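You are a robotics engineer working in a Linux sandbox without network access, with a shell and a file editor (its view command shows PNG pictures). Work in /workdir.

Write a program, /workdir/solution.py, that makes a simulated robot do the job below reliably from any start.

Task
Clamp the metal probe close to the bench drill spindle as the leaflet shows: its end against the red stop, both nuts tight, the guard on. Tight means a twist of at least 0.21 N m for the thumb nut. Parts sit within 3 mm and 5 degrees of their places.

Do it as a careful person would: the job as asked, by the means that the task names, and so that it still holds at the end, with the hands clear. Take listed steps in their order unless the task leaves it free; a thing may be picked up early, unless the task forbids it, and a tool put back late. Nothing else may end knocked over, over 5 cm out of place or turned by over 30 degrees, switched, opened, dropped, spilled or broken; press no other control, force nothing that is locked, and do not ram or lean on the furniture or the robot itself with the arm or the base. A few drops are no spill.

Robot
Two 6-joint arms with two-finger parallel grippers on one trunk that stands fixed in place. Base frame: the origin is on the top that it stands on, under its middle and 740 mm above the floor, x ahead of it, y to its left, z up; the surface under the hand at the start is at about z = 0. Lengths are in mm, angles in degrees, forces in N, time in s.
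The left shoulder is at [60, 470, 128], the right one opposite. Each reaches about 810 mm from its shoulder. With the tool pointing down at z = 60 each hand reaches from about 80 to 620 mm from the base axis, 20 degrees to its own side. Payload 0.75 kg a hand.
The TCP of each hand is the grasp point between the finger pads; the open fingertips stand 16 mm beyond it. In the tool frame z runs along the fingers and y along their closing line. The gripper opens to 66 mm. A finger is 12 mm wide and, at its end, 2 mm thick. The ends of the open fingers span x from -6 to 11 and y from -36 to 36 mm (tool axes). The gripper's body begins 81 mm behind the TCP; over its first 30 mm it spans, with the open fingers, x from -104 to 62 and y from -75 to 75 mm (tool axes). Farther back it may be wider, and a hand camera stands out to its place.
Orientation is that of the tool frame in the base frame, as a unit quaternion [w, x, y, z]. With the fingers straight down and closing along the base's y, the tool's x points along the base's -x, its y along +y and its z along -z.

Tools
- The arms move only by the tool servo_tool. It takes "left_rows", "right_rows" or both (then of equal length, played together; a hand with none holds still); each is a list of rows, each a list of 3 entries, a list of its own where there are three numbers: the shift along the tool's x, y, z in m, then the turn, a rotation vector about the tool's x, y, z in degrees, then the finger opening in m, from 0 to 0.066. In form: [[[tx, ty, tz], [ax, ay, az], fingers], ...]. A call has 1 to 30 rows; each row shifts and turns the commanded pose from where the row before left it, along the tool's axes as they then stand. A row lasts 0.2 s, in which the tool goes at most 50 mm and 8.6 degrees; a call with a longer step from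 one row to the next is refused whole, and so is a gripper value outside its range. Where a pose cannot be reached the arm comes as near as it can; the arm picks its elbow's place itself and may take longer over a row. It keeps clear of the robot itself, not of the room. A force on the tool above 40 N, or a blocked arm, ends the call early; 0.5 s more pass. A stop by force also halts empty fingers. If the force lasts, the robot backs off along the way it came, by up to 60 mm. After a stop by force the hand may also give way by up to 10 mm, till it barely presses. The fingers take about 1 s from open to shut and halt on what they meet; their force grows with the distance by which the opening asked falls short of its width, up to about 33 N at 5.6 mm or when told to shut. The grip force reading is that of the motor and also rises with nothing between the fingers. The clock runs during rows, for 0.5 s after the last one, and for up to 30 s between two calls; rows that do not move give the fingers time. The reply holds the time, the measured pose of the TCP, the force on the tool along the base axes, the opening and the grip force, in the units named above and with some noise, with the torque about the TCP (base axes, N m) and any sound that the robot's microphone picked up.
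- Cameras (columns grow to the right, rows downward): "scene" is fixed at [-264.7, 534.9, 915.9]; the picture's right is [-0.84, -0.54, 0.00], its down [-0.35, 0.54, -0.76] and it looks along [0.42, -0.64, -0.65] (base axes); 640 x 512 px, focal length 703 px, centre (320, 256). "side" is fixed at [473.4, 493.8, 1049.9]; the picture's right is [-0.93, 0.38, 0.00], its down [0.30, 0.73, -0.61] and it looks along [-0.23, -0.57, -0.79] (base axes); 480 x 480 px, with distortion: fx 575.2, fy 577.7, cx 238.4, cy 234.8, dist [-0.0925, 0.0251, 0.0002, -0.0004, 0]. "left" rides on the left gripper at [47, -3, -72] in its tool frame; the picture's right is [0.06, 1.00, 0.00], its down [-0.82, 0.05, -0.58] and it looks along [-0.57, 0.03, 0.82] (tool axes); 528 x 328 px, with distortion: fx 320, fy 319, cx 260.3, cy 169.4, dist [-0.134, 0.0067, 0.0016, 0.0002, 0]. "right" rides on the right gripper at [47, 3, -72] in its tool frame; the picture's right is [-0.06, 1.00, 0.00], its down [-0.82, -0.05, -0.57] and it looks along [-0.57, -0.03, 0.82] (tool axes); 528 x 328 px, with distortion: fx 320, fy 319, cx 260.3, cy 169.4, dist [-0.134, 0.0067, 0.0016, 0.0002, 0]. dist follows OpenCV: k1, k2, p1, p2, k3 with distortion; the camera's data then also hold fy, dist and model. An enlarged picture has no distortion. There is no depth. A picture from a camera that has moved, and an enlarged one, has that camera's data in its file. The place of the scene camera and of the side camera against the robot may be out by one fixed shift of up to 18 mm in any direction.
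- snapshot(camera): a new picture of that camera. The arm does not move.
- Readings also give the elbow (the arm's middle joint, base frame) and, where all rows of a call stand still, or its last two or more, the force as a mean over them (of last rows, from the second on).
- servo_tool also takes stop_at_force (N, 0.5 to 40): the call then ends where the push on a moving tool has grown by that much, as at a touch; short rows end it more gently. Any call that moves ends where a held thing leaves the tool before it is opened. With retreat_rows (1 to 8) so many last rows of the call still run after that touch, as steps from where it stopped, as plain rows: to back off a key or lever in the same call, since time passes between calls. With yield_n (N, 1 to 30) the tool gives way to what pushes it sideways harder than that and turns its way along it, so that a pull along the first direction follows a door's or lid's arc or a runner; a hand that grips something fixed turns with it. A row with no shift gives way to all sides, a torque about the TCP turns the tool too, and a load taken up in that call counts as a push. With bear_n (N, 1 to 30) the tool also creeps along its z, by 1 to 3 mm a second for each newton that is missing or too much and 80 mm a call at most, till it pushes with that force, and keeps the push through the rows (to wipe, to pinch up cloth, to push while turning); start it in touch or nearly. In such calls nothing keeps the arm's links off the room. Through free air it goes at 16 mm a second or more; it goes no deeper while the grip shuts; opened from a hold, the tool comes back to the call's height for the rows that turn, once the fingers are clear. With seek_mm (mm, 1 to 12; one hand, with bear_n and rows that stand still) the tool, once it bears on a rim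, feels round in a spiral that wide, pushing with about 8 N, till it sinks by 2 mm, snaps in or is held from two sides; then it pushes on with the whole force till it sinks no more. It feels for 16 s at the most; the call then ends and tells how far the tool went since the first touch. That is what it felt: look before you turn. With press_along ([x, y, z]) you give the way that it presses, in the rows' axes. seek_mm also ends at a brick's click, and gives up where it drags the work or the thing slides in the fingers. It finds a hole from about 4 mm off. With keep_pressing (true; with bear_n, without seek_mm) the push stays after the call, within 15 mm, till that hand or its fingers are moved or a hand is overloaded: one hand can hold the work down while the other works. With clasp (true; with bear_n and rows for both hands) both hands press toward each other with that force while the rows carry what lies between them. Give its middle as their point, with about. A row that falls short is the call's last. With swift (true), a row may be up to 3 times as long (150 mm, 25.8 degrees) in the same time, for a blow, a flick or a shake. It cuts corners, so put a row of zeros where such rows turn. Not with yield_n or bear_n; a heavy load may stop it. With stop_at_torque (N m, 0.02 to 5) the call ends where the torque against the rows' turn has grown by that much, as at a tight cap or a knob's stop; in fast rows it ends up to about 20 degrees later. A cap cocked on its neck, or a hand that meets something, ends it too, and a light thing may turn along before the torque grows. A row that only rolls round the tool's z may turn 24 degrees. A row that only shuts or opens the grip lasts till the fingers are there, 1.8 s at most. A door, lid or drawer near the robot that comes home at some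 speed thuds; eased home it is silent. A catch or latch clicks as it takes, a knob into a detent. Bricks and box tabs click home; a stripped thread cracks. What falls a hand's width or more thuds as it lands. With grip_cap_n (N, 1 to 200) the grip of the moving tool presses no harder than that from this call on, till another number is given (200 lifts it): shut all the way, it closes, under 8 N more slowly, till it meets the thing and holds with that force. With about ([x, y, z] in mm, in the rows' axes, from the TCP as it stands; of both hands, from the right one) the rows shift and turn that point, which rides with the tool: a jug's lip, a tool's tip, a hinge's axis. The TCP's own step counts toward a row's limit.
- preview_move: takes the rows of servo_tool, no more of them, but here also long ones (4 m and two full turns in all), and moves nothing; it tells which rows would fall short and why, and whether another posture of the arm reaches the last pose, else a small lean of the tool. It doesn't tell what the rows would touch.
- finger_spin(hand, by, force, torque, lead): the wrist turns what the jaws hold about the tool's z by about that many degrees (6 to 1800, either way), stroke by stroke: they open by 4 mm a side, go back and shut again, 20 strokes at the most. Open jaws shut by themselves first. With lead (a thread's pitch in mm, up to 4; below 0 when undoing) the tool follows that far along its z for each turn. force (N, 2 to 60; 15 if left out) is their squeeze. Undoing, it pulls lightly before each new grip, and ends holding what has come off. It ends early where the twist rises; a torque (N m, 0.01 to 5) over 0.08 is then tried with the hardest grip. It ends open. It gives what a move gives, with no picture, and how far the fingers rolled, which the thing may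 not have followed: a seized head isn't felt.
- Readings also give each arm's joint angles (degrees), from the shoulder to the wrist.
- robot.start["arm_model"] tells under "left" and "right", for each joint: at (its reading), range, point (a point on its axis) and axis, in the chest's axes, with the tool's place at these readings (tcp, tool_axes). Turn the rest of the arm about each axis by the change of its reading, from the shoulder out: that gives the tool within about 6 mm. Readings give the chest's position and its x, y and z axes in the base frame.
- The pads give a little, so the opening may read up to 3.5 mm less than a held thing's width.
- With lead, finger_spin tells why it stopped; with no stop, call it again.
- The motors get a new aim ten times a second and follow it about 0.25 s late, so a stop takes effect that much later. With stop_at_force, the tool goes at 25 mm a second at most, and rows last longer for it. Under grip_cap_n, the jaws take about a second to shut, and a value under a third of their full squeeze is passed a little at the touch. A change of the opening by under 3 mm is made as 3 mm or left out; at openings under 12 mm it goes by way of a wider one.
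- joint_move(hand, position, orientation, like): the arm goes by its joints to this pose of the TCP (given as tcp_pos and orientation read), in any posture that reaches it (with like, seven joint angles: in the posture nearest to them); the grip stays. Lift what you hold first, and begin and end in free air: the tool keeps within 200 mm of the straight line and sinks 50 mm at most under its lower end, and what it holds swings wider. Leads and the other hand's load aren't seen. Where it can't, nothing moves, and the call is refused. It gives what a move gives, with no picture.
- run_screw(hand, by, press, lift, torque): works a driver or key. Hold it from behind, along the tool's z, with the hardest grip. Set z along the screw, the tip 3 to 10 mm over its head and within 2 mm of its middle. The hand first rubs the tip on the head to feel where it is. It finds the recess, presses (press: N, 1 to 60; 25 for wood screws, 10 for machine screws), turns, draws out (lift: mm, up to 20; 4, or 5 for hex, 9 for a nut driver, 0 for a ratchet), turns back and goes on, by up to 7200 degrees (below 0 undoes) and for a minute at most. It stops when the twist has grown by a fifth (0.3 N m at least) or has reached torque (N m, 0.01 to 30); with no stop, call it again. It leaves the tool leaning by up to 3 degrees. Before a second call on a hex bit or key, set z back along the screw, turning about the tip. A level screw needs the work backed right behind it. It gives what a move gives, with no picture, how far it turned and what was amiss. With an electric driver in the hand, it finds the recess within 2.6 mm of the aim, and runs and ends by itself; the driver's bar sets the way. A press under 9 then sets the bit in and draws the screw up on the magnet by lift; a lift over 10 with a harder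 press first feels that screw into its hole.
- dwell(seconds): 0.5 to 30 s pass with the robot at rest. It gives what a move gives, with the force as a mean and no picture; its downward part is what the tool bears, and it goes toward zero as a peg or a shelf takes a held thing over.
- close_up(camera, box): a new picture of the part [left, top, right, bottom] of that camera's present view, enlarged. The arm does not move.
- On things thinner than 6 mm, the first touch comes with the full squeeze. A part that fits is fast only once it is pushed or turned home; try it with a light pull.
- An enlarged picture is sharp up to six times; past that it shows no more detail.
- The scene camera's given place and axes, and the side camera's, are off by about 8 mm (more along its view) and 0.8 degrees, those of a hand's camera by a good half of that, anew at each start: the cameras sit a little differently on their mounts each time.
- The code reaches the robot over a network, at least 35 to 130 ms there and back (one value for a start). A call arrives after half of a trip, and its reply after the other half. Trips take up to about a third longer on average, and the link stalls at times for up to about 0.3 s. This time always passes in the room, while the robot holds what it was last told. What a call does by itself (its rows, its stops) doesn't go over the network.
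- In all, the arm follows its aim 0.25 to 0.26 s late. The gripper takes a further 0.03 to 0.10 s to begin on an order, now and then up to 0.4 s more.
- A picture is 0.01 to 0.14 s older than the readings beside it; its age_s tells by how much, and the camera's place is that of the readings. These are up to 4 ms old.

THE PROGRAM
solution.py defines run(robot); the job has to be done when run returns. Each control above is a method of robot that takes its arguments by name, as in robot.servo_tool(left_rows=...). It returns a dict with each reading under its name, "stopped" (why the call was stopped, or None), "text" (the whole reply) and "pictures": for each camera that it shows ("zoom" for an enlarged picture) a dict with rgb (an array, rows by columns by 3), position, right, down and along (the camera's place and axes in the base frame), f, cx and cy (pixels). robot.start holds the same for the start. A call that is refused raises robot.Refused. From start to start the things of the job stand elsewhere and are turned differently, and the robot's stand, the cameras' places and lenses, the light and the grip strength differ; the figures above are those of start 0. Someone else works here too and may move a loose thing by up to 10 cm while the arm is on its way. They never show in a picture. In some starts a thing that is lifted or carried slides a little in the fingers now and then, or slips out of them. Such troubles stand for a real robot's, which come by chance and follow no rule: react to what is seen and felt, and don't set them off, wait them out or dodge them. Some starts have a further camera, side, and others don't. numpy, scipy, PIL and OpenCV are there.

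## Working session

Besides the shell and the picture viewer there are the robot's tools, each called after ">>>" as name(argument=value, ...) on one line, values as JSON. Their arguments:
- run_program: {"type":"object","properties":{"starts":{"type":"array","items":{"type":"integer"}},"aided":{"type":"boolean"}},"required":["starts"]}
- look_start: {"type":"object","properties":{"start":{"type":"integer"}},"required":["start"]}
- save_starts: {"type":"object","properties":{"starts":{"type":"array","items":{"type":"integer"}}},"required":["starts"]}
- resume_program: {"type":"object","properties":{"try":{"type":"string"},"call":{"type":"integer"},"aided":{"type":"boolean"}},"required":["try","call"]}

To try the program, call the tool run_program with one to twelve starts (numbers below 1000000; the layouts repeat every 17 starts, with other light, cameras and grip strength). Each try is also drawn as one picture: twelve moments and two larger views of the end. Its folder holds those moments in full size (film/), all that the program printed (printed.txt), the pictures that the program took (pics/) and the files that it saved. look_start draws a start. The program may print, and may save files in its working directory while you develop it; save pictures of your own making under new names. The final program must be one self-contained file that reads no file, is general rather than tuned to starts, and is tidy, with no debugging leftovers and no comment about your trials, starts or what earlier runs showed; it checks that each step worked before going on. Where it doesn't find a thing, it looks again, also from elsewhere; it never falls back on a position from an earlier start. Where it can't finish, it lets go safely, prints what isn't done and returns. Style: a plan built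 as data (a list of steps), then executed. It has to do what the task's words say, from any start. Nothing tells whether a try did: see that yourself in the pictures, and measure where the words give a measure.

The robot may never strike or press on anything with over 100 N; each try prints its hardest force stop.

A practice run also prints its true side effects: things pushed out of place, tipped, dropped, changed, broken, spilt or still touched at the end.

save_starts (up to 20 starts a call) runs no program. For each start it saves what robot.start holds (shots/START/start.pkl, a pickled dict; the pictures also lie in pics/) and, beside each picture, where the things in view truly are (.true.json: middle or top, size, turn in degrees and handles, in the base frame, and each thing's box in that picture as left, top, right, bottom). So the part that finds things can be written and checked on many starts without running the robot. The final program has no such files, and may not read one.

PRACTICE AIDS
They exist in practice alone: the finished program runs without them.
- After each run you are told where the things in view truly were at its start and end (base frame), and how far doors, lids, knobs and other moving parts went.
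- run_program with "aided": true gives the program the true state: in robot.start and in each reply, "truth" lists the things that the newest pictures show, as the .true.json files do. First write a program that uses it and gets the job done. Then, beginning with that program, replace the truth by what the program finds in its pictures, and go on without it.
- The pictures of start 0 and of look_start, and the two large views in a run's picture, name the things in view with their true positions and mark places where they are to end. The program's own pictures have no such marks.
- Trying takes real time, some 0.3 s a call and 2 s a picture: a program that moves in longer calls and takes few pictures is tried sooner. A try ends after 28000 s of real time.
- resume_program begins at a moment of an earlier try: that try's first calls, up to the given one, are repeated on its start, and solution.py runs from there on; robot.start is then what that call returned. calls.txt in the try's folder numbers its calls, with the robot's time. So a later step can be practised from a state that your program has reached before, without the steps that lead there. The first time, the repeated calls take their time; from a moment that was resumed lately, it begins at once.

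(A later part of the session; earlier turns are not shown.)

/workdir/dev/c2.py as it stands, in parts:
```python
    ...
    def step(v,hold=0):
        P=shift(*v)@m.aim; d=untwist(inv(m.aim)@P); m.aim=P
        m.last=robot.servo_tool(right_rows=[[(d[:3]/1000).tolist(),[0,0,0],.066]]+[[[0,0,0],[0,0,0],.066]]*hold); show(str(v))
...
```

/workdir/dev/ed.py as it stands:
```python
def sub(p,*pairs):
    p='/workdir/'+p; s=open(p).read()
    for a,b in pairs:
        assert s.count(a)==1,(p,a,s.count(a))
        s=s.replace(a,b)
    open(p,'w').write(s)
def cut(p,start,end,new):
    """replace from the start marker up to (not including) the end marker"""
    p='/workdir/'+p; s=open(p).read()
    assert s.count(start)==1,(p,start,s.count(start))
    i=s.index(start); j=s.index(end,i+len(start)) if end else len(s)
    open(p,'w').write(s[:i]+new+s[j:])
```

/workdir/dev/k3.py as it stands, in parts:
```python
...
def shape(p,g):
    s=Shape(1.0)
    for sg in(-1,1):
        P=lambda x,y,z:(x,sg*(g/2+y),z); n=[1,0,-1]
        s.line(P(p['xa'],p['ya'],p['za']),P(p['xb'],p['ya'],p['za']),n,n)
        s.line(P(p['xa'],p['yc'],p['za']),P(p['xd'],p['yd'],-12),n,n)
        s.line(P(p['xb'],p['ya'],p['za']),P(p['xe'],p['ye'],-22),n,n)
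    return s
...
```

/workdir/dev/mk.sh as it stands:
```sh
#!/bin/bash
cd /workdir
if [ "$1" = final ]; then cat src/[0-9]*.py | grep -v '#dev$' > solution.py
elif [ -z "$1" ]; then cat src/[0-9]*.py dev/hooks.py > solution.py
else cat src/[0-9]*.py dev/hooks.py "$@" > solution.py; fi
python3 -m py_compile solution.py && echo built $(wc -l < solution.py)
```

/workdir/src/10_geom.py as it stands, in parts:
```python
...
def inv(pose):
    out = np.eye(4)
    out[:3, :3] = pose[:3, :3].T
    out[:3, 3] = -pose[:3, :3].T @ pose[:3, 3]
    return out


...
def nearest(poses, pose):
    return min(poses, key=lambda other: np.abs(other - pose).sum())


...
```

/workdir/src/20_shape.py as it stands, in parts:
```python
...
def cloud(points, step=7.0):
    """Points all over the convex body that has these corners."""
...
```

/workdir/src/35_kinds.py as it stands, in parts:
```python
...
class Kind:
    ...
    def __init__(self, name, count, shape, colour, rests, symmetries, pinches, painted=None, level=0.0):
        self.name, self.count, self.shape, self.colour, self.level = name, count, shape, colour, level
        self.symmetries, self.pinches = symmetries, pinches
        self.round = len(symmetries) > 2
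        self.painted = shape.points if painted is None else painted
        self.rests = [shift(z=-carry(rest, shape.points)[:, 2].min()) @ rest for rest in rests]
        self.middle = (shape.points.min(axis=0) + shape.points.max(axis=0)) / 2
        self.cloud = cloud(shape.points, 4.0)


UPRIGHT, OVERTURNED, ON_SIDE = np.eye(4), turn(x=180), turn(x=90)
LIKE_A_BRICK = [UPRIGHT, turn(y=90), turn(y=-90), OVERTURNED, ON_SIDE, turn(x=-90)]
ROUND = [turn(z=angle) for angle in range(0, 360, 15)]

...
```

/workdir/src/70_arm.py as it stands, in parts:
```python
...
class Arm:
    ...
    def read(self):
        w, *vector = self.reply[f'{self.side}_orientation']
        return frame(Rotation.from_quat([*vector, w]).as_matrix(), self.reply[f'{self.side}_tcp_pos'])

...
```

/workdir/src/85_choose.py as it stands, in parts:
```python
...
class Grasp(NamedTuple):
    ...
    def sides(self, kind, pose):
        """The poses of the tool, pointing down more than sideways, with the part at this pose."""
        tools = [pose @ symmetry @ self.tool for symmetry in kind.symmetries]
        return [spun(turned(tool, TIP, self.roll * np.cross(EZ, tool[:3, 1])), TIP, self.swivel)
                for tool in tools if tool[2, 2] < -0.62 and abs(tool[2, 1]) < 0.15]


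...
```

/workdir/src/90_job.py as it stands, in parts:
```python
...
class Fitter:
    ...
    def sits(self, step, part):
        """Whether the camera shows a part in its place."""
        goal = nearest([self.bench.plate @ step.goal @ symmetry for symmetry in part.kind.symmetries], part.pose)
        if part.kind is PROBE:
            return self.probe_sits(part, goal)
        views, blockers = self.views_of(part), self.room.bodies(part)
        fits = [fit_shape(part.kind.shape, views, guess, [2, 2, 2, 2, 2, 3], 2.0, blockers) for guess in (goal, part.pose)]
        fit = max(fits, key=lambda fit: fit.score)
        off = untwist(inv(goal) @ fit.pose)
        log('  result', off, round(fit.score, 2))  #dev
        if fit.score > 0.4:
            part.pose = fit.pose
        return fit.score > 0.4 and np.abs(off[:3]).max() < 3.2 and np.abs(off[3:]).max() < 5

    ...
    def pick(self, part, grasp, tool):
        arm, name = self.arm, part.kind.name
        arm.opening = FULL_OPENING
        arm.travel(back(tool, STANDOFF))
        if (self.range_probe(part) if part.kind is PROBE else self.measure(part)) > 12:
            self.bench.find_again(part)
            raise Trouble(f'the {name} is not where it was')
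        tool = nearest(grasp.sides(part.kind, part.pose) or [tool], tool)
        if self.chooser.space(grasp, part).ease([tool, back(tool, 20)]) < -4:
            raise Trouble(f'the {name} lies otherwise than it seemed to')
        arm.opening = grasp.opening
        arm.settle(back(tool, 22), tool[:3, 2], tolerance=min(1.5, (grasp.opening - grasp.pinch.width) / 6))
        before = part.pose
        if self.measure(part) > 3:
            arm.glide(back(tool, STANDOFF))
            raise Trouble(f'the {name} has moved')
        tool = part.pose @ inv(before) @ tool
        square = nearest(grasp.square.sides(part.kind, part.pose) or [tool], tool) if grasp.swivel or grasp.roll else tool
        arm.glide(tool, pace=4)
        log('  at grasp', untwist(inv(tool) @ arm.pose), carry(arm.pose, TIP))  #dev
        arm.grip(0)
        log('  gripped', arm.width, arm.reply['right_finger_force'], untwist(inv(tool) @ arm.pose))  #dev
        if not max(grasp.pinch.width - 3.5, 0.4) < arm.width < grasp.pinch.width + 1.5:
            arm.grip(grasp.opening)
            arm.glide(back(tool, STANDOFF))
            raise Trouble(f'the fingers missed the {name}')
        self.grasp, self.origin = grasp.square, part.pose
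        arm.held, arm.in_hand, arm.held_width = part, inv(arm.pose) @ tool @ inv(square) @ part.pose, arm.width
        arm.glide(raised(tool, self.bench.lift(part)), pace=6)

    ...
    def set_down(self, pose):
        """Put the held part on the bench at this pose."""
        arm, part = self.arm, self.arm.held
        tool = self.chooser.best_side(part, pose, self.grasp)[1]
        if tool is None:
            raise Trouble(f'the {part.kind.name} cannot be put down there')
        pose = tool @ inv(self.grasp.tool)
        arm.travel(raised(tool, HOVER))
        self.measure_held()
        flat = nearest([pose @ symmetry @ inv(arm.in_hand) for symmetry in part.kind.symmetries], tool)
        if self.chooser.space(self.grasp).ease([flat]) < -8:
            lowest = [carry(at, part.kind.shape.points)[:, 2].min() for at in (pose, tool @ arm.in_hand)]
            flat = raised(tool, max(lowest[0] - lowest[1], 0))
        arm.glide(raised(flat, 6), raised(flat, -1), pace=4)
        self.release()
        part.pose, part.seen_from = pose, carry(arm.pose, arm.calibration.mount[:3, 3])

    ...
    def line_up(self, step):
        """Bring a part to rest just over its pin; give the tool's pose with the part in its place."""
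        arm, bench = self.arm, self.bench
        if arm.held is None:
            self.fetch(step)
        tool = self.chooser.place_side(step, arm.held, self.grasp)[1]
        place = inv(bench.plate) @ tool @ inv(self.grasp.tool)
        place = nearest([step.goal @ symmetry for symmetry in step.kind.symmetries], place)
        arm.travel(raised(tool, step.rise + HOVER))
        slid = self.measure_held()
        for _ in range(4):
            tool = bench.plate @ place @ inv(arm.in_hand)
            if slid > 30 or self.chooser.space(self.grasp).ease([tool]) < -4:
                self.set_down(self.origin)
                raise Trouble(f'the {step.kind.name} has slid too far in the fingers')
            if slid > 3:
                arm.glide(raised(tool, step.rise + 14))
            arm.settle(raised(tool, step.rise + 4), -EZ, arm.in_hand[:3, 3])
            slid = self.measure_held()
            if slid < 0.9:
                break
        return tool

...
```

```bash
cd /workdir && python3 - <<'EOF'
exec(open('/workdir/dev/ed.py').read())
sub('src/90_job.py',('''        self.grasp, self.origin = grasp.square, part.pose
''','''        part.pose = nearest(part.kind.alike(part.pose), square @ inv(grasp.tool))
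        self.grasp, self.origin = grasp.square, part.pose
'''),
("nearest([self.bench.plate @ step.goal @ symmetry for symmetry in part.kind.symmetries], part.pose)","nearest(part.kind.alike(self.bench.plate @ step.goal), part.pose)"),
("        flat = nearest([pose @ symmetry @ inv(arm.in_hand) for symmetry in part.kind.symmetries], tool)\n","        flat = pose @ inv(arm.in_hand)\n"),
('''        place = nearest([step.goal @ symmetry for symmetry in step.kind.symmetries], place)
''',''))
sub('src/35_kinds.py',('''        self.cloud = cloud(shape.points, 4.0)
''','''        self.cloud = cloud(shape.points, 4.0)

    def alike(self, pose):
        """The poses in which a part looks and serves the same as in this one."""
        return [pose @ symmetry for symmetry in self.symmetries]
'''))
sub('src/85_choose.py',("[pose @ symmetry @ self.tool for symmetry in kind.symmetries]","[alike @ self.tool for alike in kind.alike(pose)]"))
EOF
cat > dev/mocks.sh <<'EOF'
#!/bin/bash
# mocks.sh "seed troubles" layouts...
cd /workdir; a=$1; shift
printf '%s\n' "$@" | xargs -P2 -I{} sh -c "OMP_NUM_THREADS=1 timeout 280 python3 dev/mock.py {} $a > /tmp/m{}.txt 2>&1"
for s in "$@"; do grep -E 'MOCK|[a-z]: the|: there|: no |: a pose|Error|Giving|cannot|RESULT' /tmp/m$s.txt | cut -c1-150 | uniq -c | tail -${N:-6}; done
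EOF
chmod +x dev/mocks.sh; dev/mk.sh && dev/mocks.sh "" 0 4 5 7 11 12; grep -hE 'detour|stroke' /tmp/m{0,4,5,7}.txt
```

```text
built 2086
      1 RESULT ['0'] ++++++++--+++ clock 812 calls 558 pics 181 cpu 73 worst gap 1.6
      2 MOCK: near 1.4 [ 290. -116.   17.]
      1 RESULT ['4'] ++++++++--+++ clock 807 calls 544 pics 177 cpu 70 worst gap 1.4
      1 RESULT ['5'] ++++++++--+++ clock 756 calls 525 pics 167 cpu 56 worst gap 1.6
      1 RESULT ['7'] ++++++++--+++ clock 805 calls 533 pics 178 cpu 68 worst gap 2.2
      1 RESULT ['11'] ++++++++--+++ clock 787 calls 542 pics 175 cpu 88 worst gap 2.1
      2 MOCK: near -0.2 [ 314. -280.   52.]
      1 RESULT ['12'] ++++++++--+++ clock 826 calls 566 pics 179 cpu 70 worst gap -0.2
detour [ 225.   -424.      4.75] (20, 0.0, 0, 0.0) [ 322.4 -460.     0.     0.     0.     0. ]
detour [ 144.   -351.      4.75] (30, 6.0, 0.0, 0.0) [ 122.08 -101.2     0.      0.      0.    -30.  ]
  stroke 90 35 [ 29.83  18.2  101.55  31.95  78.77  53.23]
  stroke 165 35 [39.09 23.23 93.46 -3.42 98.16 -5.33]
detour [438.  17.  29.] (20, 12.0, 0, 34) [180. -80.   0.   0.   0.  30.]
detour [ 224.   -387.      4.75] (0, 0.0, 0, 0.0) [ 122.4 -160.     0.     0.     0.     0. ]
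  stroke 90 35 [ 29.85  18.21 101.52  31.96  78.78  53.26]
  stroke 165 35 [39.11 23.24 93.41 -3.41 98.19 -5.32]
detour [445.  -9.  29.] (40, 12.0, 44, 23.799999999999997) [ 120. -140.    0.    0.    0.   30.]
detour [ 193.   -445.      4.75] (40, 0.0, 0, 0.0) [ 400.  -482.4    0.     0.     0.   -90. ]
  stroke 90 35 [ 29.88  18.21 101.55  31.97  78.74  53.26]
  stroke 165 35 [39.14 23.24 93.44 -3.39 98.16 -5.29]
detour [ 196.   -352.      4.75] (30, 0.0, 0, 0.0) [ 200.  -142.4    0.     0.     0.   -90. ]
detour [  97.   -347.      4.75] (35, 6.0, 0.0, 0.0) [ 202.4 -140.     0.     0.     0.     0. ]
  stroke 90 35 [ 29.85  18.18 101.54  31.96  78.79  53.26]
  stroke 165 35 [39.11 23.21 93.44 -3.41 98.2  -5.32]
```

>>> run_program(starts=[17,21,22,24,28,29,19,30,32,33,27,23], aided=true)

```text
start 17: the program ran to its end; ended at 1174 s after 693 calls; force stops 1, the hardest at 40 N; side effects: none; picture: runs/014_start17/film.png
truly, at the start (base frame, mm): probe cradle middle [244.0, 88.0, 12.0], turned -85.0 degrees; strap clamp middle [144.0, -351.0, 5.0], turned -117.0 degrees; clamp collar middle [228.0, -373.0, 5.0], turned 74.0 degrees; probe cradle middle [206.0, -47.0, 12.0], turned -58.0 degrees; strap clamp middle [225.0, -424.0, 5.0], turned -101.0 degrees; clamp collar middle [235.0, -481.0, 5.0], turned 109.0 degrees; end stop middle [287.0, -2.0, 18.0], turned 83.0 degrees; spark guard middle [438.0, 17.0, 29.0], turned -50.0 degrees; short metal probe middle [194.0, -215.0, 26.0], turned -83.0 degrees; thumb nut middle [374.0, -401.0, 10.0], turned 70.0 degrees; thumb nut middle [412.0, -483.0, 10.0], turned 56.0 degrees; cylinder barrel middle [430.0, 485.0, 35.0], turned -90.0 degrees; rear head middle [237.0, 479.0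, 12.0], turned -85.0 degrees; return spring middle [245.0, 560.0, 20.0], turned -90.0 degrees; knurled bolt middle [401.0, 257.0, 67.0], turned 90.0 degrees; piston middle [420.0, 565.0, 56.0], turned -90.0 degrees
truly, at the end (base frame, mm): probe cradle middle [310.0, -281.0, 28.0], turned -90.0 degrees; strap clamp middle [309.0, -280.0, 46.0], turned -90.0 degrees; clamp collar middle [312.0, -195.0, 56.0], turned 73.0 degrees; probe cradle middle [310.0, -195.0, 28.0], turned -90.0 degrees; strap clamp middle [309.0, -195.0, 46.0], turned -90.0 degrees; clamp collar middle [312.0, -281.0, 56.0], turned 46.0 degrees; end stop middle [330.0, -323.0, 34.0], turned -82.0 degrees; spark guard middle [286.0, -117.0, 45.0], turned -90.0 degrees; short metal probe middle [330.0, -222.0, 39.0], turned 90.0 degrees; thumb nut middle [311.0, -281.0, 70.0], turned -141.0 degrees; thumb nut middle [311.0, -195.0, 70.0], turned -129.0 degrees; cylinder barrel middle [430.0, 485.0, 35.0], turned -90.0 degrees; rear head middle [237.0, 479.0, 12.0], turned -85.0 degrees; return spring middle [245.0, 560.0, 20.0], turned -90.0 degrees; knurled bolt middle [401.0, 257.0, 67.0], turned 90.0 degrees; piston middle [420.0, 565.0, 56.0], turned -90.0 degrees

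start 21: the program ran to its end; ended at 1683 s after 976 calls; force stops 0; side effects: none; picture: runs/014_start21/film.png
truly, at the start (base frame, mm): probe cradle middle [111.0, -9.0, 12.0], turned -68.0 degrees; strap clamp middle [224.0, -387.0, 5.0], turned -105.0 degrees; clamp collar middle [203.0, -338.0, 5.0], turned 90.0 degrees; probe cradle middle [104.0, -144.0, 12.0], turned -61.0 degrees; strap clamp middle [117.0, -338.0, 5.0], turned -59.0 degrees; clamp collar middle [299.0, -452.0, 5.0], turned 57.0 degrees; end stop middle [271.0, -12.0, 18.0], turned 59.0 degrees; spark guard middle [445.0, -9.0, 29.0], turned -79.0 degrees; short metal probe middle [206.0, -239.0, 26.0], turned -91.0 degrees; thumb nut middle [430.0, -385.0, 10.0], turned 83.0 degrees; thumb nut middle [377.0, -431.0, 10.0], turned 89.0 degrees; cylinder barrel middle [430.0, 485.0, 35.0], turned -90.0 degrees; rear head middle [237.0, 479.0, 12.0], turned -85.0 degrees; return spring middle [245.0, 560.0, 20.0], turned -90.0 degrees; knurled bolt middle [401.0, 257.0, 67.0], turned 90.0 degrees; piston middle [420.0, 565.0, 56.0], turned -90.0 degrees
truly, at the end (base frame, mm): probe cradle middle [310.0, -281.0, 28.0], turned -90.0 degrees; strap clamp middle [309.0, -195.0, 46.0], turned -90.0 degrees; clamp collar middle [312.0, -195.0, 56.0], turned 72.0 degrees; probe cradle middle [310.0, -195.0, 28.0], turned -90.0 degrees; strap clamp middle [309.0, -280.0, 46.0], turned -90.0 degrees; clamp collar middle [311.0, -280.0, 56.0], turned 43.0 degrees; end stop middle [330.0, -323.0, 34.0], turned -93.0 degrees; spark guard middle [286.0, -117.0, 45.0], turned 91.0 degrees; short metal probe middle [330.0, -221.0, 39.0], turned 90.0 degrees;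 thumb nut middle [311.0, -195.0, 70.0], turned 92.0 degrees; thumb nut middle [311.0, -281.0, 70.0], turned -128.0 degrees; cylinder barrel middle [430.0, 485.0, 35.0], turned -90.0 degrees; rear head middle [237.0, 479.0, 12.0], turned -85.0 degrees; return spring middle [245.0, 560.0, 20.0], turned -90.0 degrees; knurled bolt middle [401.0, 257.0, 67.0], turned 90.0 degrees; piston middle [420.0, 565.0, 56.0], turned -90.0 degrees

start 22: the program ran to its end; ended at 1023 s after 684 calls; force stops 2, the hardest at 41 N; side effects: none; picture: runs/014_start22/film.png
truly, at the start (base frame, mm): probe cradle middle [198.0, 51.0, 12.0], turned -126.0 degrees; strap clamp middle [145.0, -371.0, 5.0], turned -83.0 degrees; clamp collar middle [254.0, -393.0, 5.0], turned 60.0 degrees; probe cradle middle [190.0, -71.0, 12.0], turned -107.0 degrees; strap clamp middle [193.0, -445.0, 5.0], turned -114.0 degrees; clamp collar middle [262.0, -491.0, 5.0], turned 69.0 degrees; end stop middle [294.0, -26.0, 18.0], turned 62.0 degrees; spark guard middle [415.0, 8.0, 29.0], turned -84.0 degrees; short metal probe middle [188.0, -204.0, 26.0], turned -85.0 degrees; thumb nut middle [407.0, -406.0, 10.0], turned 112.0 degrees; thumb nut middle [343.0, -440.0, 10.0], turned 114.0 degrees; cylinder barrel middle [430.0, 485.0, 35.0], turned -90.0 degrees; knurled bolt middle [401.0, 257.0, 67.0], turned 90.0 degrees; piston middle [420.0, 565.0, 56.0], turned -90.0 degrees; knurled bolt middle [401.0, 212.0, 67.0], turned 90.0 degrees; leaflet middle [574.0, -299.0, 133.0], turned -89.0 degrees
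truly, at the end (base frame, mm): probe cradle middle [310.0, -281.0, 28.0], turned -90.0 degrees; strap clamp middle [308.0, -281.0, 47.0], turned 89.0 degrees; clamp collar middle [312.0, -195.0, 56.0], turned 30.0 degrees; probe cradle middle [310.0, -195.0, 28.0], turned -90.0 degrees; strap clamp middle [309.0, -195.0, 46.0], turned -90.0 degrees; clamp collar middle [311.0, -281.0, 56.0], turned 46.0 degrees; end stop middle [330.0, -323.0, 34.0], turned -56.0 degrees; spark guard middle [286.0, -117.0, 45.0], turned -90.0 degrees; short metal probe middle [330.0, -222.0, 39.0], turned 90.0 degrees; thumb nut middle [311.0, -281.0, 70.0], turned 134.0 degrees; thumb nut middle [311.0, -195.0, 70.0], turned 100.0 degrees; cylinder barrel middle [430.0, 485.0, 35.0], turned -90.0 degrees; knurled bolt middle [401.0, 257.0, 67.0], turned 90.0 degrees; piston middle [420.0, 565.0, 56.0], turned -90.0 degrees; knurled bolt middle [401.0, 212.0, 67.0], turned 90.0 degrees; leaflet middle [574.0, -299.0, 133.0], turned -89.0 degrees

start 24: the program ran to its end; ended at 1215 s after 709 calls; force stops 1, the hardest at 47 N; side effects: none; picture: runs/014_start24/film.png
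truly, at the start (base frame, mm): probe cradle middle [187.0, 49.0, 12.0], turned -99.0 degrees; strap clamp middle [196.0, -352.0, 5.0], turned -119.0 degrees; clamp collar middle [352.0, -407.0, 5.0], turned 99.0 degrees; probe cradle middle [209.0, -56.0, 12.0], turned -121.0 degrees; strap clamp middle [98.0, -347.0, 5.0], turned -102.0 degrees; clamp collar middle [199.0, -467.0, 5.0], turned 119.0 degrees; end stop middle [422.0, -26.0, 18.0], turned 105.0 degrees; spark guard middle [293.0, 18.0, 29.0], turned -119.0 degrees; short metal probe middle [143.0, -214.0, 26.0], turned -54.0 degrees; thumb nut middle [411.0, -412.0, 10.0], turned 88.0 degrees; thumb nut middle [304.0, -508.0, 10.0], turned 102.0 degrees; cylinder barrel middle [430.0, 485.0, 35.0], turned -90.0 degrees; rear head middle [237.0, 479.0, 12.0], turned -85.0 degrees; knurled bolt middle [401.0, 257.0, 67.0], turned 90.0 degrees; piston middle [420.0, 565.0, 56.0], turned -90.0 degrees; knurled bolt middle [401.0, 212.0, 67.0], turned 90.0 degrees
truly, at the end (base frame, mm): probe cradle middle [310.0, -281.0, 28.0], turned -90.0 degrees; strap clamp middle [309.0, -195.0, 46.0], turned -90.0 degrees; clamp collar middle [311.0, -281.0, 56.0], turned 104.0 degrees; probe cradle middle [310.0, -195.0, 28.0], turned -90.0 degrees; strap clamp middle [308.0, -281.0, 46.0], turned -90.0 degrees; clamp collar middle [312.0, -195.0, 56.0], turned 73.0 degrees; end stop middle [330.0, -323.0, 34.0], turned -122.0 degrees; spark guard middle [286.0, -117.0, 45.0], turned -89.0 degrees; short metal probe middle [330.0, -221.0, 39.0], turned 90.0 degrees; thumb nut middle [311.0, -195.0, 70.0], turned 85.0 degrees; thumb nut middle [311.0, -281.0, 70.0], turned -69.0 degrees; cylinder barrel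 middle [430.0, 485.0, 35.0], turned -90.0 degrees; rear head middle [237.0, 479.0, 12.0], turned -85.0 degrees; knurled bolt middle [401.0, 257.0, 67.0], turned 90.0 degrees; piston middle [420.0, 565.0, 56.0], turned -90.0 degrees; knurled bolt middle [401.0, 212.0, 67.0], turned 90.0 degrees

start 28: the program ran to its end; ended at 337 s after 265 calls; force stops 0; side effects: ph strap1 is still touched; picture: runs/014_start28/film.png
truly, at the start (base frame, mm): probe cradle middle [263.0, 63.0, 12.0], turned -49.0 degrees; strap clamp middle [200.0, -363.0, 5.0], turned -82.0 degrees; clamp collar middle [221.0, -274.0, 5.0], turned 81.0 degrees; probe cradle middle [141.0, -38.0, 12.0], turned -113.0 degrees; strap clamp middle [189.0, -445.0, 5.0], turned -94.0 degrees; clamp collar middle [370.0, -395.0, 5.0], turned 70.0 degrees; end stop middle [257.0, -15.0, 18.0], turned 96.0 degrees; spark guard middle [354.0, -5.0, 29.0], turned -75.0 degrees; short metal probe middle [145.0, -230.0, 26.0], turned -100.0 degrees; thumb nut middle [424.0, -351.0, 10.0], turned 87.0 degrees; thumb nut middle [411.0, -484.0, 10.0], turned 112.0 degrees; cylinder barrel middle [430.0, 485.0, 35.0], turned -90.0 degrees; rear head middle [237.0, 479.0, 12.0], turned -85.0 degrees; return spring middle [245.0, 560.0, 20.0], turned -90.0 degrees; knurled bolt middle [401.0, 257.0, 67.0], turned 90.0 degrees; piston middle [420.0, 565.0, 56.0], turned -90.0 degrees
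truly, at the end (base frame, mm): probe cradle middle [310.0, -195.0, 28.0], turned -90.0 degrees; strap clamp middle [309.0, -195.0, 46.0], turned -90.0 degrees; clamp collar middle [221.0, -274.0, 5.0], turned 81.0 degrees; probe cradle middle [310.0, -281.0, 28.0], turned -90.0 degrees; strap clamp middle [312.0, -281.0, 104.0], turned -90.0 degrees; clamp collar middle [370.0, -395.0, 5.0], turned 70.0 degrees; end stop middle [330.0, -323.0, 34.0], turned -70.0 degrees; spark guard middle [354.0, -5.0, 29.0], turned -75.0 degrees; short metal probe middle [330.0, -222.0, 40.0], turned 90.0 degrees; thumb nut middle [424.0, -351.0, 10.0], turned 87.0 degrees; thumb nut middle [411.0, -484.0, 10.0], turned 112.0 degrees; small probe rest middle [146.0, -231.0, 14.0], turned -100.0 degrees; leaflet middle [560.0, -313.0, 133.0], turned -91.0 degrees; cylinder barrel middle [430.0, 485.0, 35.0], turned -90.0 degrees; rear head middle [237.0, 479.0, 12.0], turned -85.0 degrees; return spring middle [245.0, 560.0, 20.0], turned -90.0 degrees

start 29: the program ran to its end; ended at 1276 s after 810 calls; force stops 0; side effects: none; picture: runs/014_start29/film.png
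truly, at the start (base frame, mm): probe cradle middle [234.0, 64.0, 12.0], turned -63.0 degrees; strap clamp middle [226.0, -388.0, 5.0], turned -88.0 degrees; clamp collar middle [289.0, -397.0, 5.0], turned 77.0 degrees; probe cradle middle [170.0, -96.0, 12.0], turned -89.0 degrees; strap clamp middle [239.0, -499.0, 5.0], turned -107.0 degrees; clamp collar middle [276.0, -436.0, 5.0], turned 72.0 degrees; end stop middle [240.0, -50.0, 18.0], turned 115.0 degrees; spark guard middle [352.0, 9.0, 29.0], turned -49.0 degrees; short metal probe middle [169.0, -271.0, 26.0], turned -122.0 degrees; thumb nut middle [347.0, -403.0, 10.0], turned 69.0 degrees; thumb nut middle [336.0, -476.0, 10.0], turned 109.0 degrees; cylinder barrel middle [430.0, 485.0, 35.0], turned -90.0 degrees; rear head middle [237.0, 479.0, 12.0], turned -85.0 degrees; knurled bolt middle [401.0, 257.0, 67.0], turned 90.0 degrees; return spring middle [245.0, 560.0, 20.0], turned -90.0 degrees; piston middle [420.0, 565.0, 56.0], turned -90.0 degrees
truly, at the end (base frame, mm): probe cradle middle [310.0, -281.0, 28.0], turned -90.0 degrees; strap clamp middle [308.0, -195.0, 46.0], turned -90.0 degrees; clamp collar middle [312.0, -281.0, 56.0], turned 90.0 degrees; probe cradle middle [310.0, -195.0, 28.0], turned -90.0 degrees; strap clamp middle [309.0, -281.0, 46.0], turned -90.0 degrees; clamp collar middle [311.0, -195.0, 56.0], turned 72.0 degrees; end stop middle [330.0, -323.0, 34.0], turned -36.0 degrees; spark guard middle [286.0, -117.0, 45.0], turned -90.0 degrees; short metal probe middle [330.0, -222.0, 39.0], turned 90.0 degrees; thumb nut middle [311.0, -195.0, 70.0], turned 66.0 degrees; thumb nut middle [311.0, -281.0, 70.0], turned -81.0 degrees; cylinder barrel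 middle [430.0, 485.0, 35.0], turned -90.0 degrees; rear head middle [237.0, 479.0, 12.0], turned -85.0 degrees; knurled bolt middle [401.0, 257.0, 67.0], turned 90.0 degrees; return spring middle [245.0, 560.0, 20.0], turned -90.0 degrees; piston middle [420.0, 565.0, 56.0], turned -90.0 degrees

start 19: the program ran to its end; ended at 1013 s after 622 calls; force stops 1, the hardest at 47 N; side effects: none; picture: runs/014_start19/film.png
truly, at the start (base frame, mm): probe cradle middle [280.0, 83.0, 12.0], turned -122.0 degrees; strap clamp middle [128.0, -333.0, 5.0], turned -65.0 degrees; clamp collar middle [292.0, -389.0, 5.0], turned 78.0 degrees; probe cradle middle [112.0, -170.0, 12.0], turned -109.0 degrees; strap clamp middle [231.0, -380.0, 5.0], turned -113.0 degrees; clamp collar middle [205.0, -459.0, 5.0], turned 69.0 degrees; end stop middle [413.0, -29.0, 18.0], turned 73.0 degrees; spark guard middle [305.0, -7.0, 29.0], turned -125.0 degrees; short metal probe middle [206.0, -243.0, 26.0], turned -84.0 degrees; thumb nut middle [352.0, -404.0, 10.0], turned 100.0 degrees; thumb nut middle [352.0, -488.0, 10.0], turned 72.0 degrees; cylinder barrel middle [430.0, 485.0, 35.0], turned -90.0 degrees; rear head middle [237.0, 479.0, 12.0], turned -85.0 degrees; return spring middle [245.0, 560.0, 20.0], turned -90.0 degrees; knurled bolt middle [401.0, 257.0, 67.0], turned 90.0 degrees; piston middle [420.0, 565.0, 56.0], turned -90.0 degrees
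truly, at the end (base frame, mm): probe cradle middle [310.0, -281.0, 28.0], turned -90.0 degrees; strap clamp middle [309.0, -281.0, 46.0], turned -90.0 degrees; clamp collar middle [312.0, -195.0, 56.0], turned 80.0 degrees; probe cradle middle [310.0, -195.0, 28.0], turned -90.0 degrees; strap clamp middle [309.0, -194.0, 46.0], turned -90.0 degrees; clamp collar middle [312.0, -281.0, 56.0], turned -25.0 degrees; end stop middle [330.0, -323.0, 34.0], turned -135.0 degrees; spark guard middle [286.0, -117.0, 45.0], turned -90.0 degrees; short metal probe middle [330.0, -222.0, 39.0], turned 90.0 degrees; thumb nut middle [311.0, -195.0, 70.0], turned 43.0 degrees; thumb nut middle [311.0, -281.0, 70.0], turned 88.0 degrees; cylinder barrel middle [430.0, 485.0, 35.0], turned -90.0 degrees; rear head middle [237.0, 479.0, 12.0], turned -85.0 degrees; return spring middle [245.0, 560.0, 20.0], turned -90.0 degrees; knurled bolt middle [401.0, 257.0, 67.0], turned 90.0 degrees; piston middle [420.0, 565.0, 56.0], turned -90.0 degrees

start 30: the program ran to its end; ended at 1053 s after 612 calls; force stops 0; side effects: none; picture: runs/014_start30/film.png
truly, at the start (base frame, mm): probe cradle middle [232.0, 31.0, 12.0], turned -90.0 degrees; strap clamp middle [195.0, -386.0, 5.0], turned -87.0 degrees; clamp collar middle [344.0, -434.0, 5.0], turned 65.0 degrees; probe cradle middle [192.0, -33.0, 12.0], turned -67.0 degrees; strap clamp middle [224.0, -499.0, 5.0], turned -104.0 degrees; clamp collar middle [317.0, -497.0, 5.0], turned 88.0 degrees; end stop middle [407.0, -16.0, 18.0], turned 57.0 degrees; spark guard middle [337.0, 28.0, 29.0], turned -60.0 degrees; short metal probe middle [147.0, -228.0, 26.0], turned -108.0 degrees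; thumb nut middle [401.0, -402.0, 10.0], turned 117.0 degrees; thumb nut middle [396.0, -497.0, 10.0], turned 68.0 degrees; cylinder barrel middle [430.0, 485.0, 35.0], turned -90.0 degrees; knurled bolt middle [401.0, 257.0, 67.0], turned 90.0 degrees; piston middle [420.0, 565.0, 56.0], turned -90.0 degrees; small probe rest middle [147.0, -228.0, 14.0], turned -108.0 degrees; knurled bolt middle [401.0, 212.0, 67.0], turned 90.0 degrees
truly, at the end (base frame, mm): probe cradle middle [310.0, -281.0, 28.0], turned -90.0 degrees; strap clamp middle [309.0, -281.0, 46.0], turned -90.0 degrees; clamp collar middle [311.0, -195.0, 56.0], turned 80.0 degrees; probe cradle middle [310.0, -195.0, 28.0], turned -90.0 degrees; strap clamp middle [308.0, -195.0, 46.0], turned -90.0 degrees; clamp collar middle [311.0, -281.0, 56.0], turned -32.0 degrees; end stop middle [330.0, -323.0, 34.0], turned -154.0 degrees; spark guard middle [286.0, -117.0, 45.0], turned -90.0 degrees; short metal probe middle [330.0, -222.0, 39.0], turned 90.0 degrees; thumb nut middle [311.0, -195.0, 70.0], turned 92.0 degrees; thumb nut middle [311.0, -281.0, 70.0], turned -112.0 degrees; cylinder barrel middle [430.0, 485.0, 35.0], turned -90.0 degrees; knurled bolt middle [401.0, 257.0, 67.0], turned 90.0 degrees; piston middle [420.0, 565.0, 56.0], turned -90.0 degrees; small probe rest middle [148.0, -228.0, 14.0], turned -108.0 degrees; knurled bolt middle [401.0, 212.0, 67.0], turned 90.0 degrees

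start 32: the program ran to its end; ended at 1247 s after 724 calls; force stops 0; side effects: none; picture: runs/014_start32/film.png
truly, at the start (base frame, mm): probe cradle middle [219.0, 51.0, 12.0], turned -85.0 degrees; strap clamp middle [110.0, -329.0, 5.0], turned -88.0 degrees; clamp collar middle [189.0, -355.0, 5.0], turned 60.0 degrees; probe cradle middle [201.0, -68.0, 12.0], turned -118.0 degrees; strap clamp middle [213.0, -415.0, 5.0], turned -49.0 degrees; clamp collar middle [288.0, -452.0, 5.0], turned 122.0 degrees; end stop middle [244.0, -4.0, 18.0], turned 97.0 degrees; spark guard middle [332.0, 15.0, 29.0], turned -82.0 degrees; short metal probe middle [146.0, -201.0, 26.0], turned -62.0 degrees; thumb nut middle [344.0, -400.0, 10.0], turned 93.0 degrees; thumb nut middle [325.0, -498.0, 10.0], turned 78.0 degrees; cylinder barrel middle [430.0, 485.0, 35.0], turned -90.0 degrees; rear head middle [237.0, 479.0, 12.0], turned -85.0 degrees; return spring middle [245.0, 560.0, 20.0], turned -90.0 degrees; knurled bolt middle [401.0, 257.0, 67.0], turned 90.0 degrees; piston middle [420.0, 565.0, 56.0], turned -90.0 degrees
truly, at the end (base frame, mm): probe cradle middle [310.0, -195.0, 28.0], turned -90.0 degrees; strap clamp middle [308.0, -281.0, 46.0], turned -89.0 degrees; clamp collar middle [312.0, -195.0, 56.0], turned -61.0 degrees; probe cradle middle [310.0, -281.0, 28.0], turned -90.0 degrees; strap clamp middle [309.0, -195.0, 46.0], turned -90.0 degrees; clamp collar middle [311.0, -281.0, 56.0], turned 106.0 degrees; end stop middle [330.0, -323.0, 34.0], turned -73.0 degrees; spark guard middle [286.0, -117.0, 45.0], turned -90.0 degrees; short metal probe middle [330.0, -222.0, 39.0], turned 90.0 degrees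; thumb nut middle [311.0, -195.0, 70.0], turned 65.0 degrees; thumb nut middle [311.0, -281.0, 70.0], turned 96.0 degrees; cylinder barrel middle [430.0, 485.0, 35.0], turned -90.0 degrees; rear head middle [237.0, 479.0, 12.0], turned -85.0 degrees; return spring middle [245.0, 560.0, 20.0], turned -90.0 degrees; knurled bolt middle [401.0, 257.0, 67.0], turned 90.0 degrees; piston middle [420.0, 565.0, 56.0], turned -90.0 degrees

start 33: the program ran to its end; ended at 537 s after 396 calls; force stops 0; side effects: none; picture: runs/014_start33/film.png
truly, at the start (base frame, mm): probe cradle middle [173.0, 12.0, 12.0], turned -88.0 degrees; strap clamp middle [183.0, -400.0, 5.0], turned -100.0 degrees; clamp collar middle [251.0, -405.0, 5.0], turned 91.0 degrees; probe cradle middle [108.0, -121.0, 12.0], turned -102.0 degrees; strap clamp middle [203.0, -477.0, 5.0], turned -85.0 degrees; clamp collar middle [311.0, -382.0, 5.0], turned 93.0 degrees; end stop middle [222.0, -88.0, 18.0], turned 73.0 degrees; spark guard middle [326.0, -8.0, 29.0], turned -60.0 degrees; short metal probe middle [193.0, -263.0, 26.0], turned -113.0 degrees; thumb nut middle [354.0, -408.0, 10.0], turned 83.0 degrees; thumb nut middle [373.0, -465.0, 10.0], turned 118.0 degrees; cylinder barrel middle [430.0, 485.0, 35.0], turned -90.0 degrees; rear head middle [237.0, 479.0, 12.0], turned -85.0 degrees; return spring middle [245.0, 560.0, 20.0], turned -90.0 degrees; knurled bolt middle [401.0, 257.0, 67.0], turned 90.0 degrees; small probe rest middle [193.0, -263.0, 14.0], turned -113.0 degrees
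truly, at the end (base frame, mm): probe cradle middle [131.0, -143.0, 14.0], turned -175.0 degrees; strap clamp middle [183.0, -400.0, 5.0], turned -100.0 degrees; clamp collar middle [251.0, -405.0, 5.0], turned 91.0 degrees; probe cradle middle [310.0, -195.0, 28.0], turned -90.0 degrees; strap clamp middle [203.0, -477.0, 5.0], turned -85.0 degrees; clamp collar middle [311.0, -382.0, 5.0], turned 93.0 degrees; end stop middle [222.0, -88.0, 18.0], turned 73.0 degrees; spark guard middle [326.0, -8.0, 29.0], turned -60.0 degrees; short metal probe middle [144.0, -267.0, 26.0], turned -96.0 degrees; thumb nut middle [354.0, -408.0, 10.0], turned 83.0 degrees; thumb nut middle [373.0, -465.0, 10.0], turned 118.0 degrees; cylinder barrel middle [430.0, 485.0, 35.0], turned -90.0 degrees; rear head middle [237.0, 479.0, 12.0], turned -85.0 degrees; return spring middle [245.0, 560.0, 20.0], turned -90.0 degrees; knurled bolt middle [401.0, 257.0, 67.0], turned 90.0 degrees; piston middle [420.0, 565.0, 56.0], turned -90.0 degrees

start 27: the program ran to its end; ended at 980 s after 612 calls; force stops 0; side effects: none; picture: runs/014_start27/film.png
truly, at the start (base frame, mm): probe cradle middle [279.0, 23.0, 12.0], turned -98.0 degrees; strap clamp middle [143.0, -342.0, 5.0], turned -59.0 degrees; clamp collar middle [423.0, -280.0, 5.0], turned 83.0 degrees; probe cradle middle [194.0, -50.0, 12.0], turned -80.0 degrees; strap clamp middle [203.0, -451.0, 5.0], turned -52.0 degrees; clamp collar middle [338.0, -457.0, 5.0], turned 57.0 degrees; end stop middle [315.0, -23.0, 18.0], turned 91.0 degrees; spark guard middle [429.0, 7.0, 29.0], turned -86.0 degrees; short metal probe middle [176.0, -181.0, 26.0], turned -110.0 degrees; thumb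 nut middle [365.0, -409.0, 10.0], turned 115.0 degrees; thumb nut middle [428.0, -387.0, 10.0], turned 72.0 degrees; cylinder barrel middle [430.0, 485.0, 35.0], turned -90.0 degrees; rear head middle [237.0, 479.0, 12.0], turned -85.0 degrees; return spring middle [245.0, 560.0, 20.0], turned -90.0 degrees; knurled bolt middle [401.0, 257.0, 67.0], turned 90.0 degrees; piston middle [420.0, 565.0, 56.0], turned -90.0 degrees
truly, at the end (base frame, mm): probe cradle middle [310.0, -281.0, 28.0], turned -90.0 degrees; strap clamp middle [309.0, -195.0, 46.0], turned -90.0 degrees; clamp collar middle [312.0, -281.0, 56.0], turned 1.0 degrees; probe cradle middle [310.0, -195.0, 28.0], turned -90.0 degrees; strap clamp middle [308.0, -281.0, 46.0], turned -90.0 degrees; clamp collar middle [312.0, -195.0, 56.0], turned 70.0 degrees; end stop middle [330.0, -323.0, 34.0], turned -14.0 degrees; spark guard middle [286.0, -117.0, 45.0], turned -90.0 degrees; short metal probe middle [330.0, -222.0, 39.0], turned 90.0 degrees; thumb nut middle [311.0, -195.0, 70.0], turned 98.0 degrees; thumb nut middle [311.0, -281.0, 70.0], turned -74.0 degrees; cylinder barrel middle [430.0, 485.0, 35.0], turned -90.0 degrees; rear head middle [237.0, 479.0, 12.0], turned -85.0 degrees; return spring middle [245.0, 560.0, 20.0], turned -90.0 degrees; knurled bolt middle [401.0, 257.0, 67.0], turned 90.0 degrees; piston middle [420.0, 565.0, 56.0], turned -90.0 degrees

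start 23: the program ran to its end; ended at 1026 s after 626 calls; force stops 0; side effects: none; picture: runs/014_start23/film.png
truly, at the start (base frame, mm): probe cradle middle [203.0, 56.0, 12.0], turned -105.0 degrees; strap clamp middle [93.0, -320.0, 5.0], turned -61.0 degrees; clamp collar middle [284.0, -404.0, 5.0], turned 127.0 degrees; probe cradle middle [86.0, -171.0, 12.0], turned -91.0 degrees; strap clamp middle [157.0, -378.0, 5.0], turned -90.0 degrees; clamp collar middle [222.0, -358.0, 5.0], turned 60.0 degrees; end stop middle [309.0, 24.0, 18.0], turned 96.0 degrees; spark guard middle [391.0, 13.0, 29.0], turned -98.0 degrees; short metal probe middle [205.0, -257.0, 26.0], turned -82.0 degrees; thumb nut middle [377.0, -409.0, 10.0], turned 77.0 degrees; thumb nut middle [420.0, -475.0, 10.0], turned 112.0 degrees; cylinder barrel middle [430.0, 485.0, 35.0], turned -90.0 degrees; knurled bolt middle [401.0, 257.0, 67.0], turned 90.0 degrees; rear head middle [237.0, 479.0, 12.0], turned -85.0 degrees; return spring middle [245.0, 560.0, 20.0], turned -90.0 degrees; piston middle [420.0, 565.0, 56.0], turned -90.0 degrees
truly, at the end (base frame, mm): probe cradle middle [310.0, -281.0, 28.0], turned -90.0 degrees; strap clamp middle [309.0, -195.0, 46.0], turned -90.0 degrees; clamp collar middle [311.0, -195.0, 56.0], turned 113.0 degrees; probe cradle middle [310.0, -195.0, 28.0], turned -90.0 degrees; strap clamp middle [309.0, -281.0, 46.0], turned -90.0 degrees; clamp collar middle [311.0, -280.0, 56.0], turned 46.0 degrees; end stop middle [330.0, -323.0, 34.0], turned -78.0 degrees; spark guard middle [286.0, -117.0, 45.0], turned -90.0 degrees; short metal probe middle [330.0, -222.0, 39.0], turned 90.0 degrees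; thumb nut middle [311.0, -195.0, 70.0], turned 57.0 degrees; thumb nut middle [311.0, -281.0, 70.0], turned 117.0 degrees; cylinder barrel middle [430.0, 485.0, 35.0], turned -90.0 degrees; knurled bolt middle [401.0, 257.0, 67.0], turned 90.0 degrees; rear head middle [237.0, 479.0, 12.0], turned -85.0 degrees; return spring middle [245.0, 560.0, 20.0], turned -90.0 degrees; piston middle [420.0, 565.0, 56.0], turned -90.0 degrees
```

```bash
cd /workdir; ls; ls runs | tail -30; wc -l src/*.py; cat dev/mk.sh
```

```text
__pycache__
dev
ov.py
pics
runs
shots
solution.py
src
start0
006_start0
007_start0
008_start1
008_start2
008_start3
008_start4
009_start1
010_start1
011_start1
012_start1
013_start1
013_start12
013_start13
013_start14
013_start2
013_start3
013_start8
013_start9
014_start17
014_start19
014_start21
014_start22
014_start23
014_start24
014_start27
014_start28
014_start29
014_start30
014_start32
014_start33
  111 src/10_geom.py
  132 src/20_shape.py
  131 src/30_models.py
   53 src/35_kinds.py
  158 src/40_view.py
  151 src/45_find.py
  131 src/50_kin.py
  140 src/60_room.py
  219 src/70_arm.py
  199 src/80_bench.py
  130 src/85_choose.py
  461 src/90_job.py
 2016 total
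#!/bin/bash
cd /workdir
if [ "$1" = final ]; then cat src/[0-9]*.py | grep -v '#dev$' > solution.py
elif [ -z "$1" ]; then cat src/[0-9]*.py dev/hooks.py > solution.py
else cat src/[0-9]*.py dev/hooks.py "$@" > solution.py; fi
python3 -m py_compile solution.py && echo built $(wc -l < solution.py)
```

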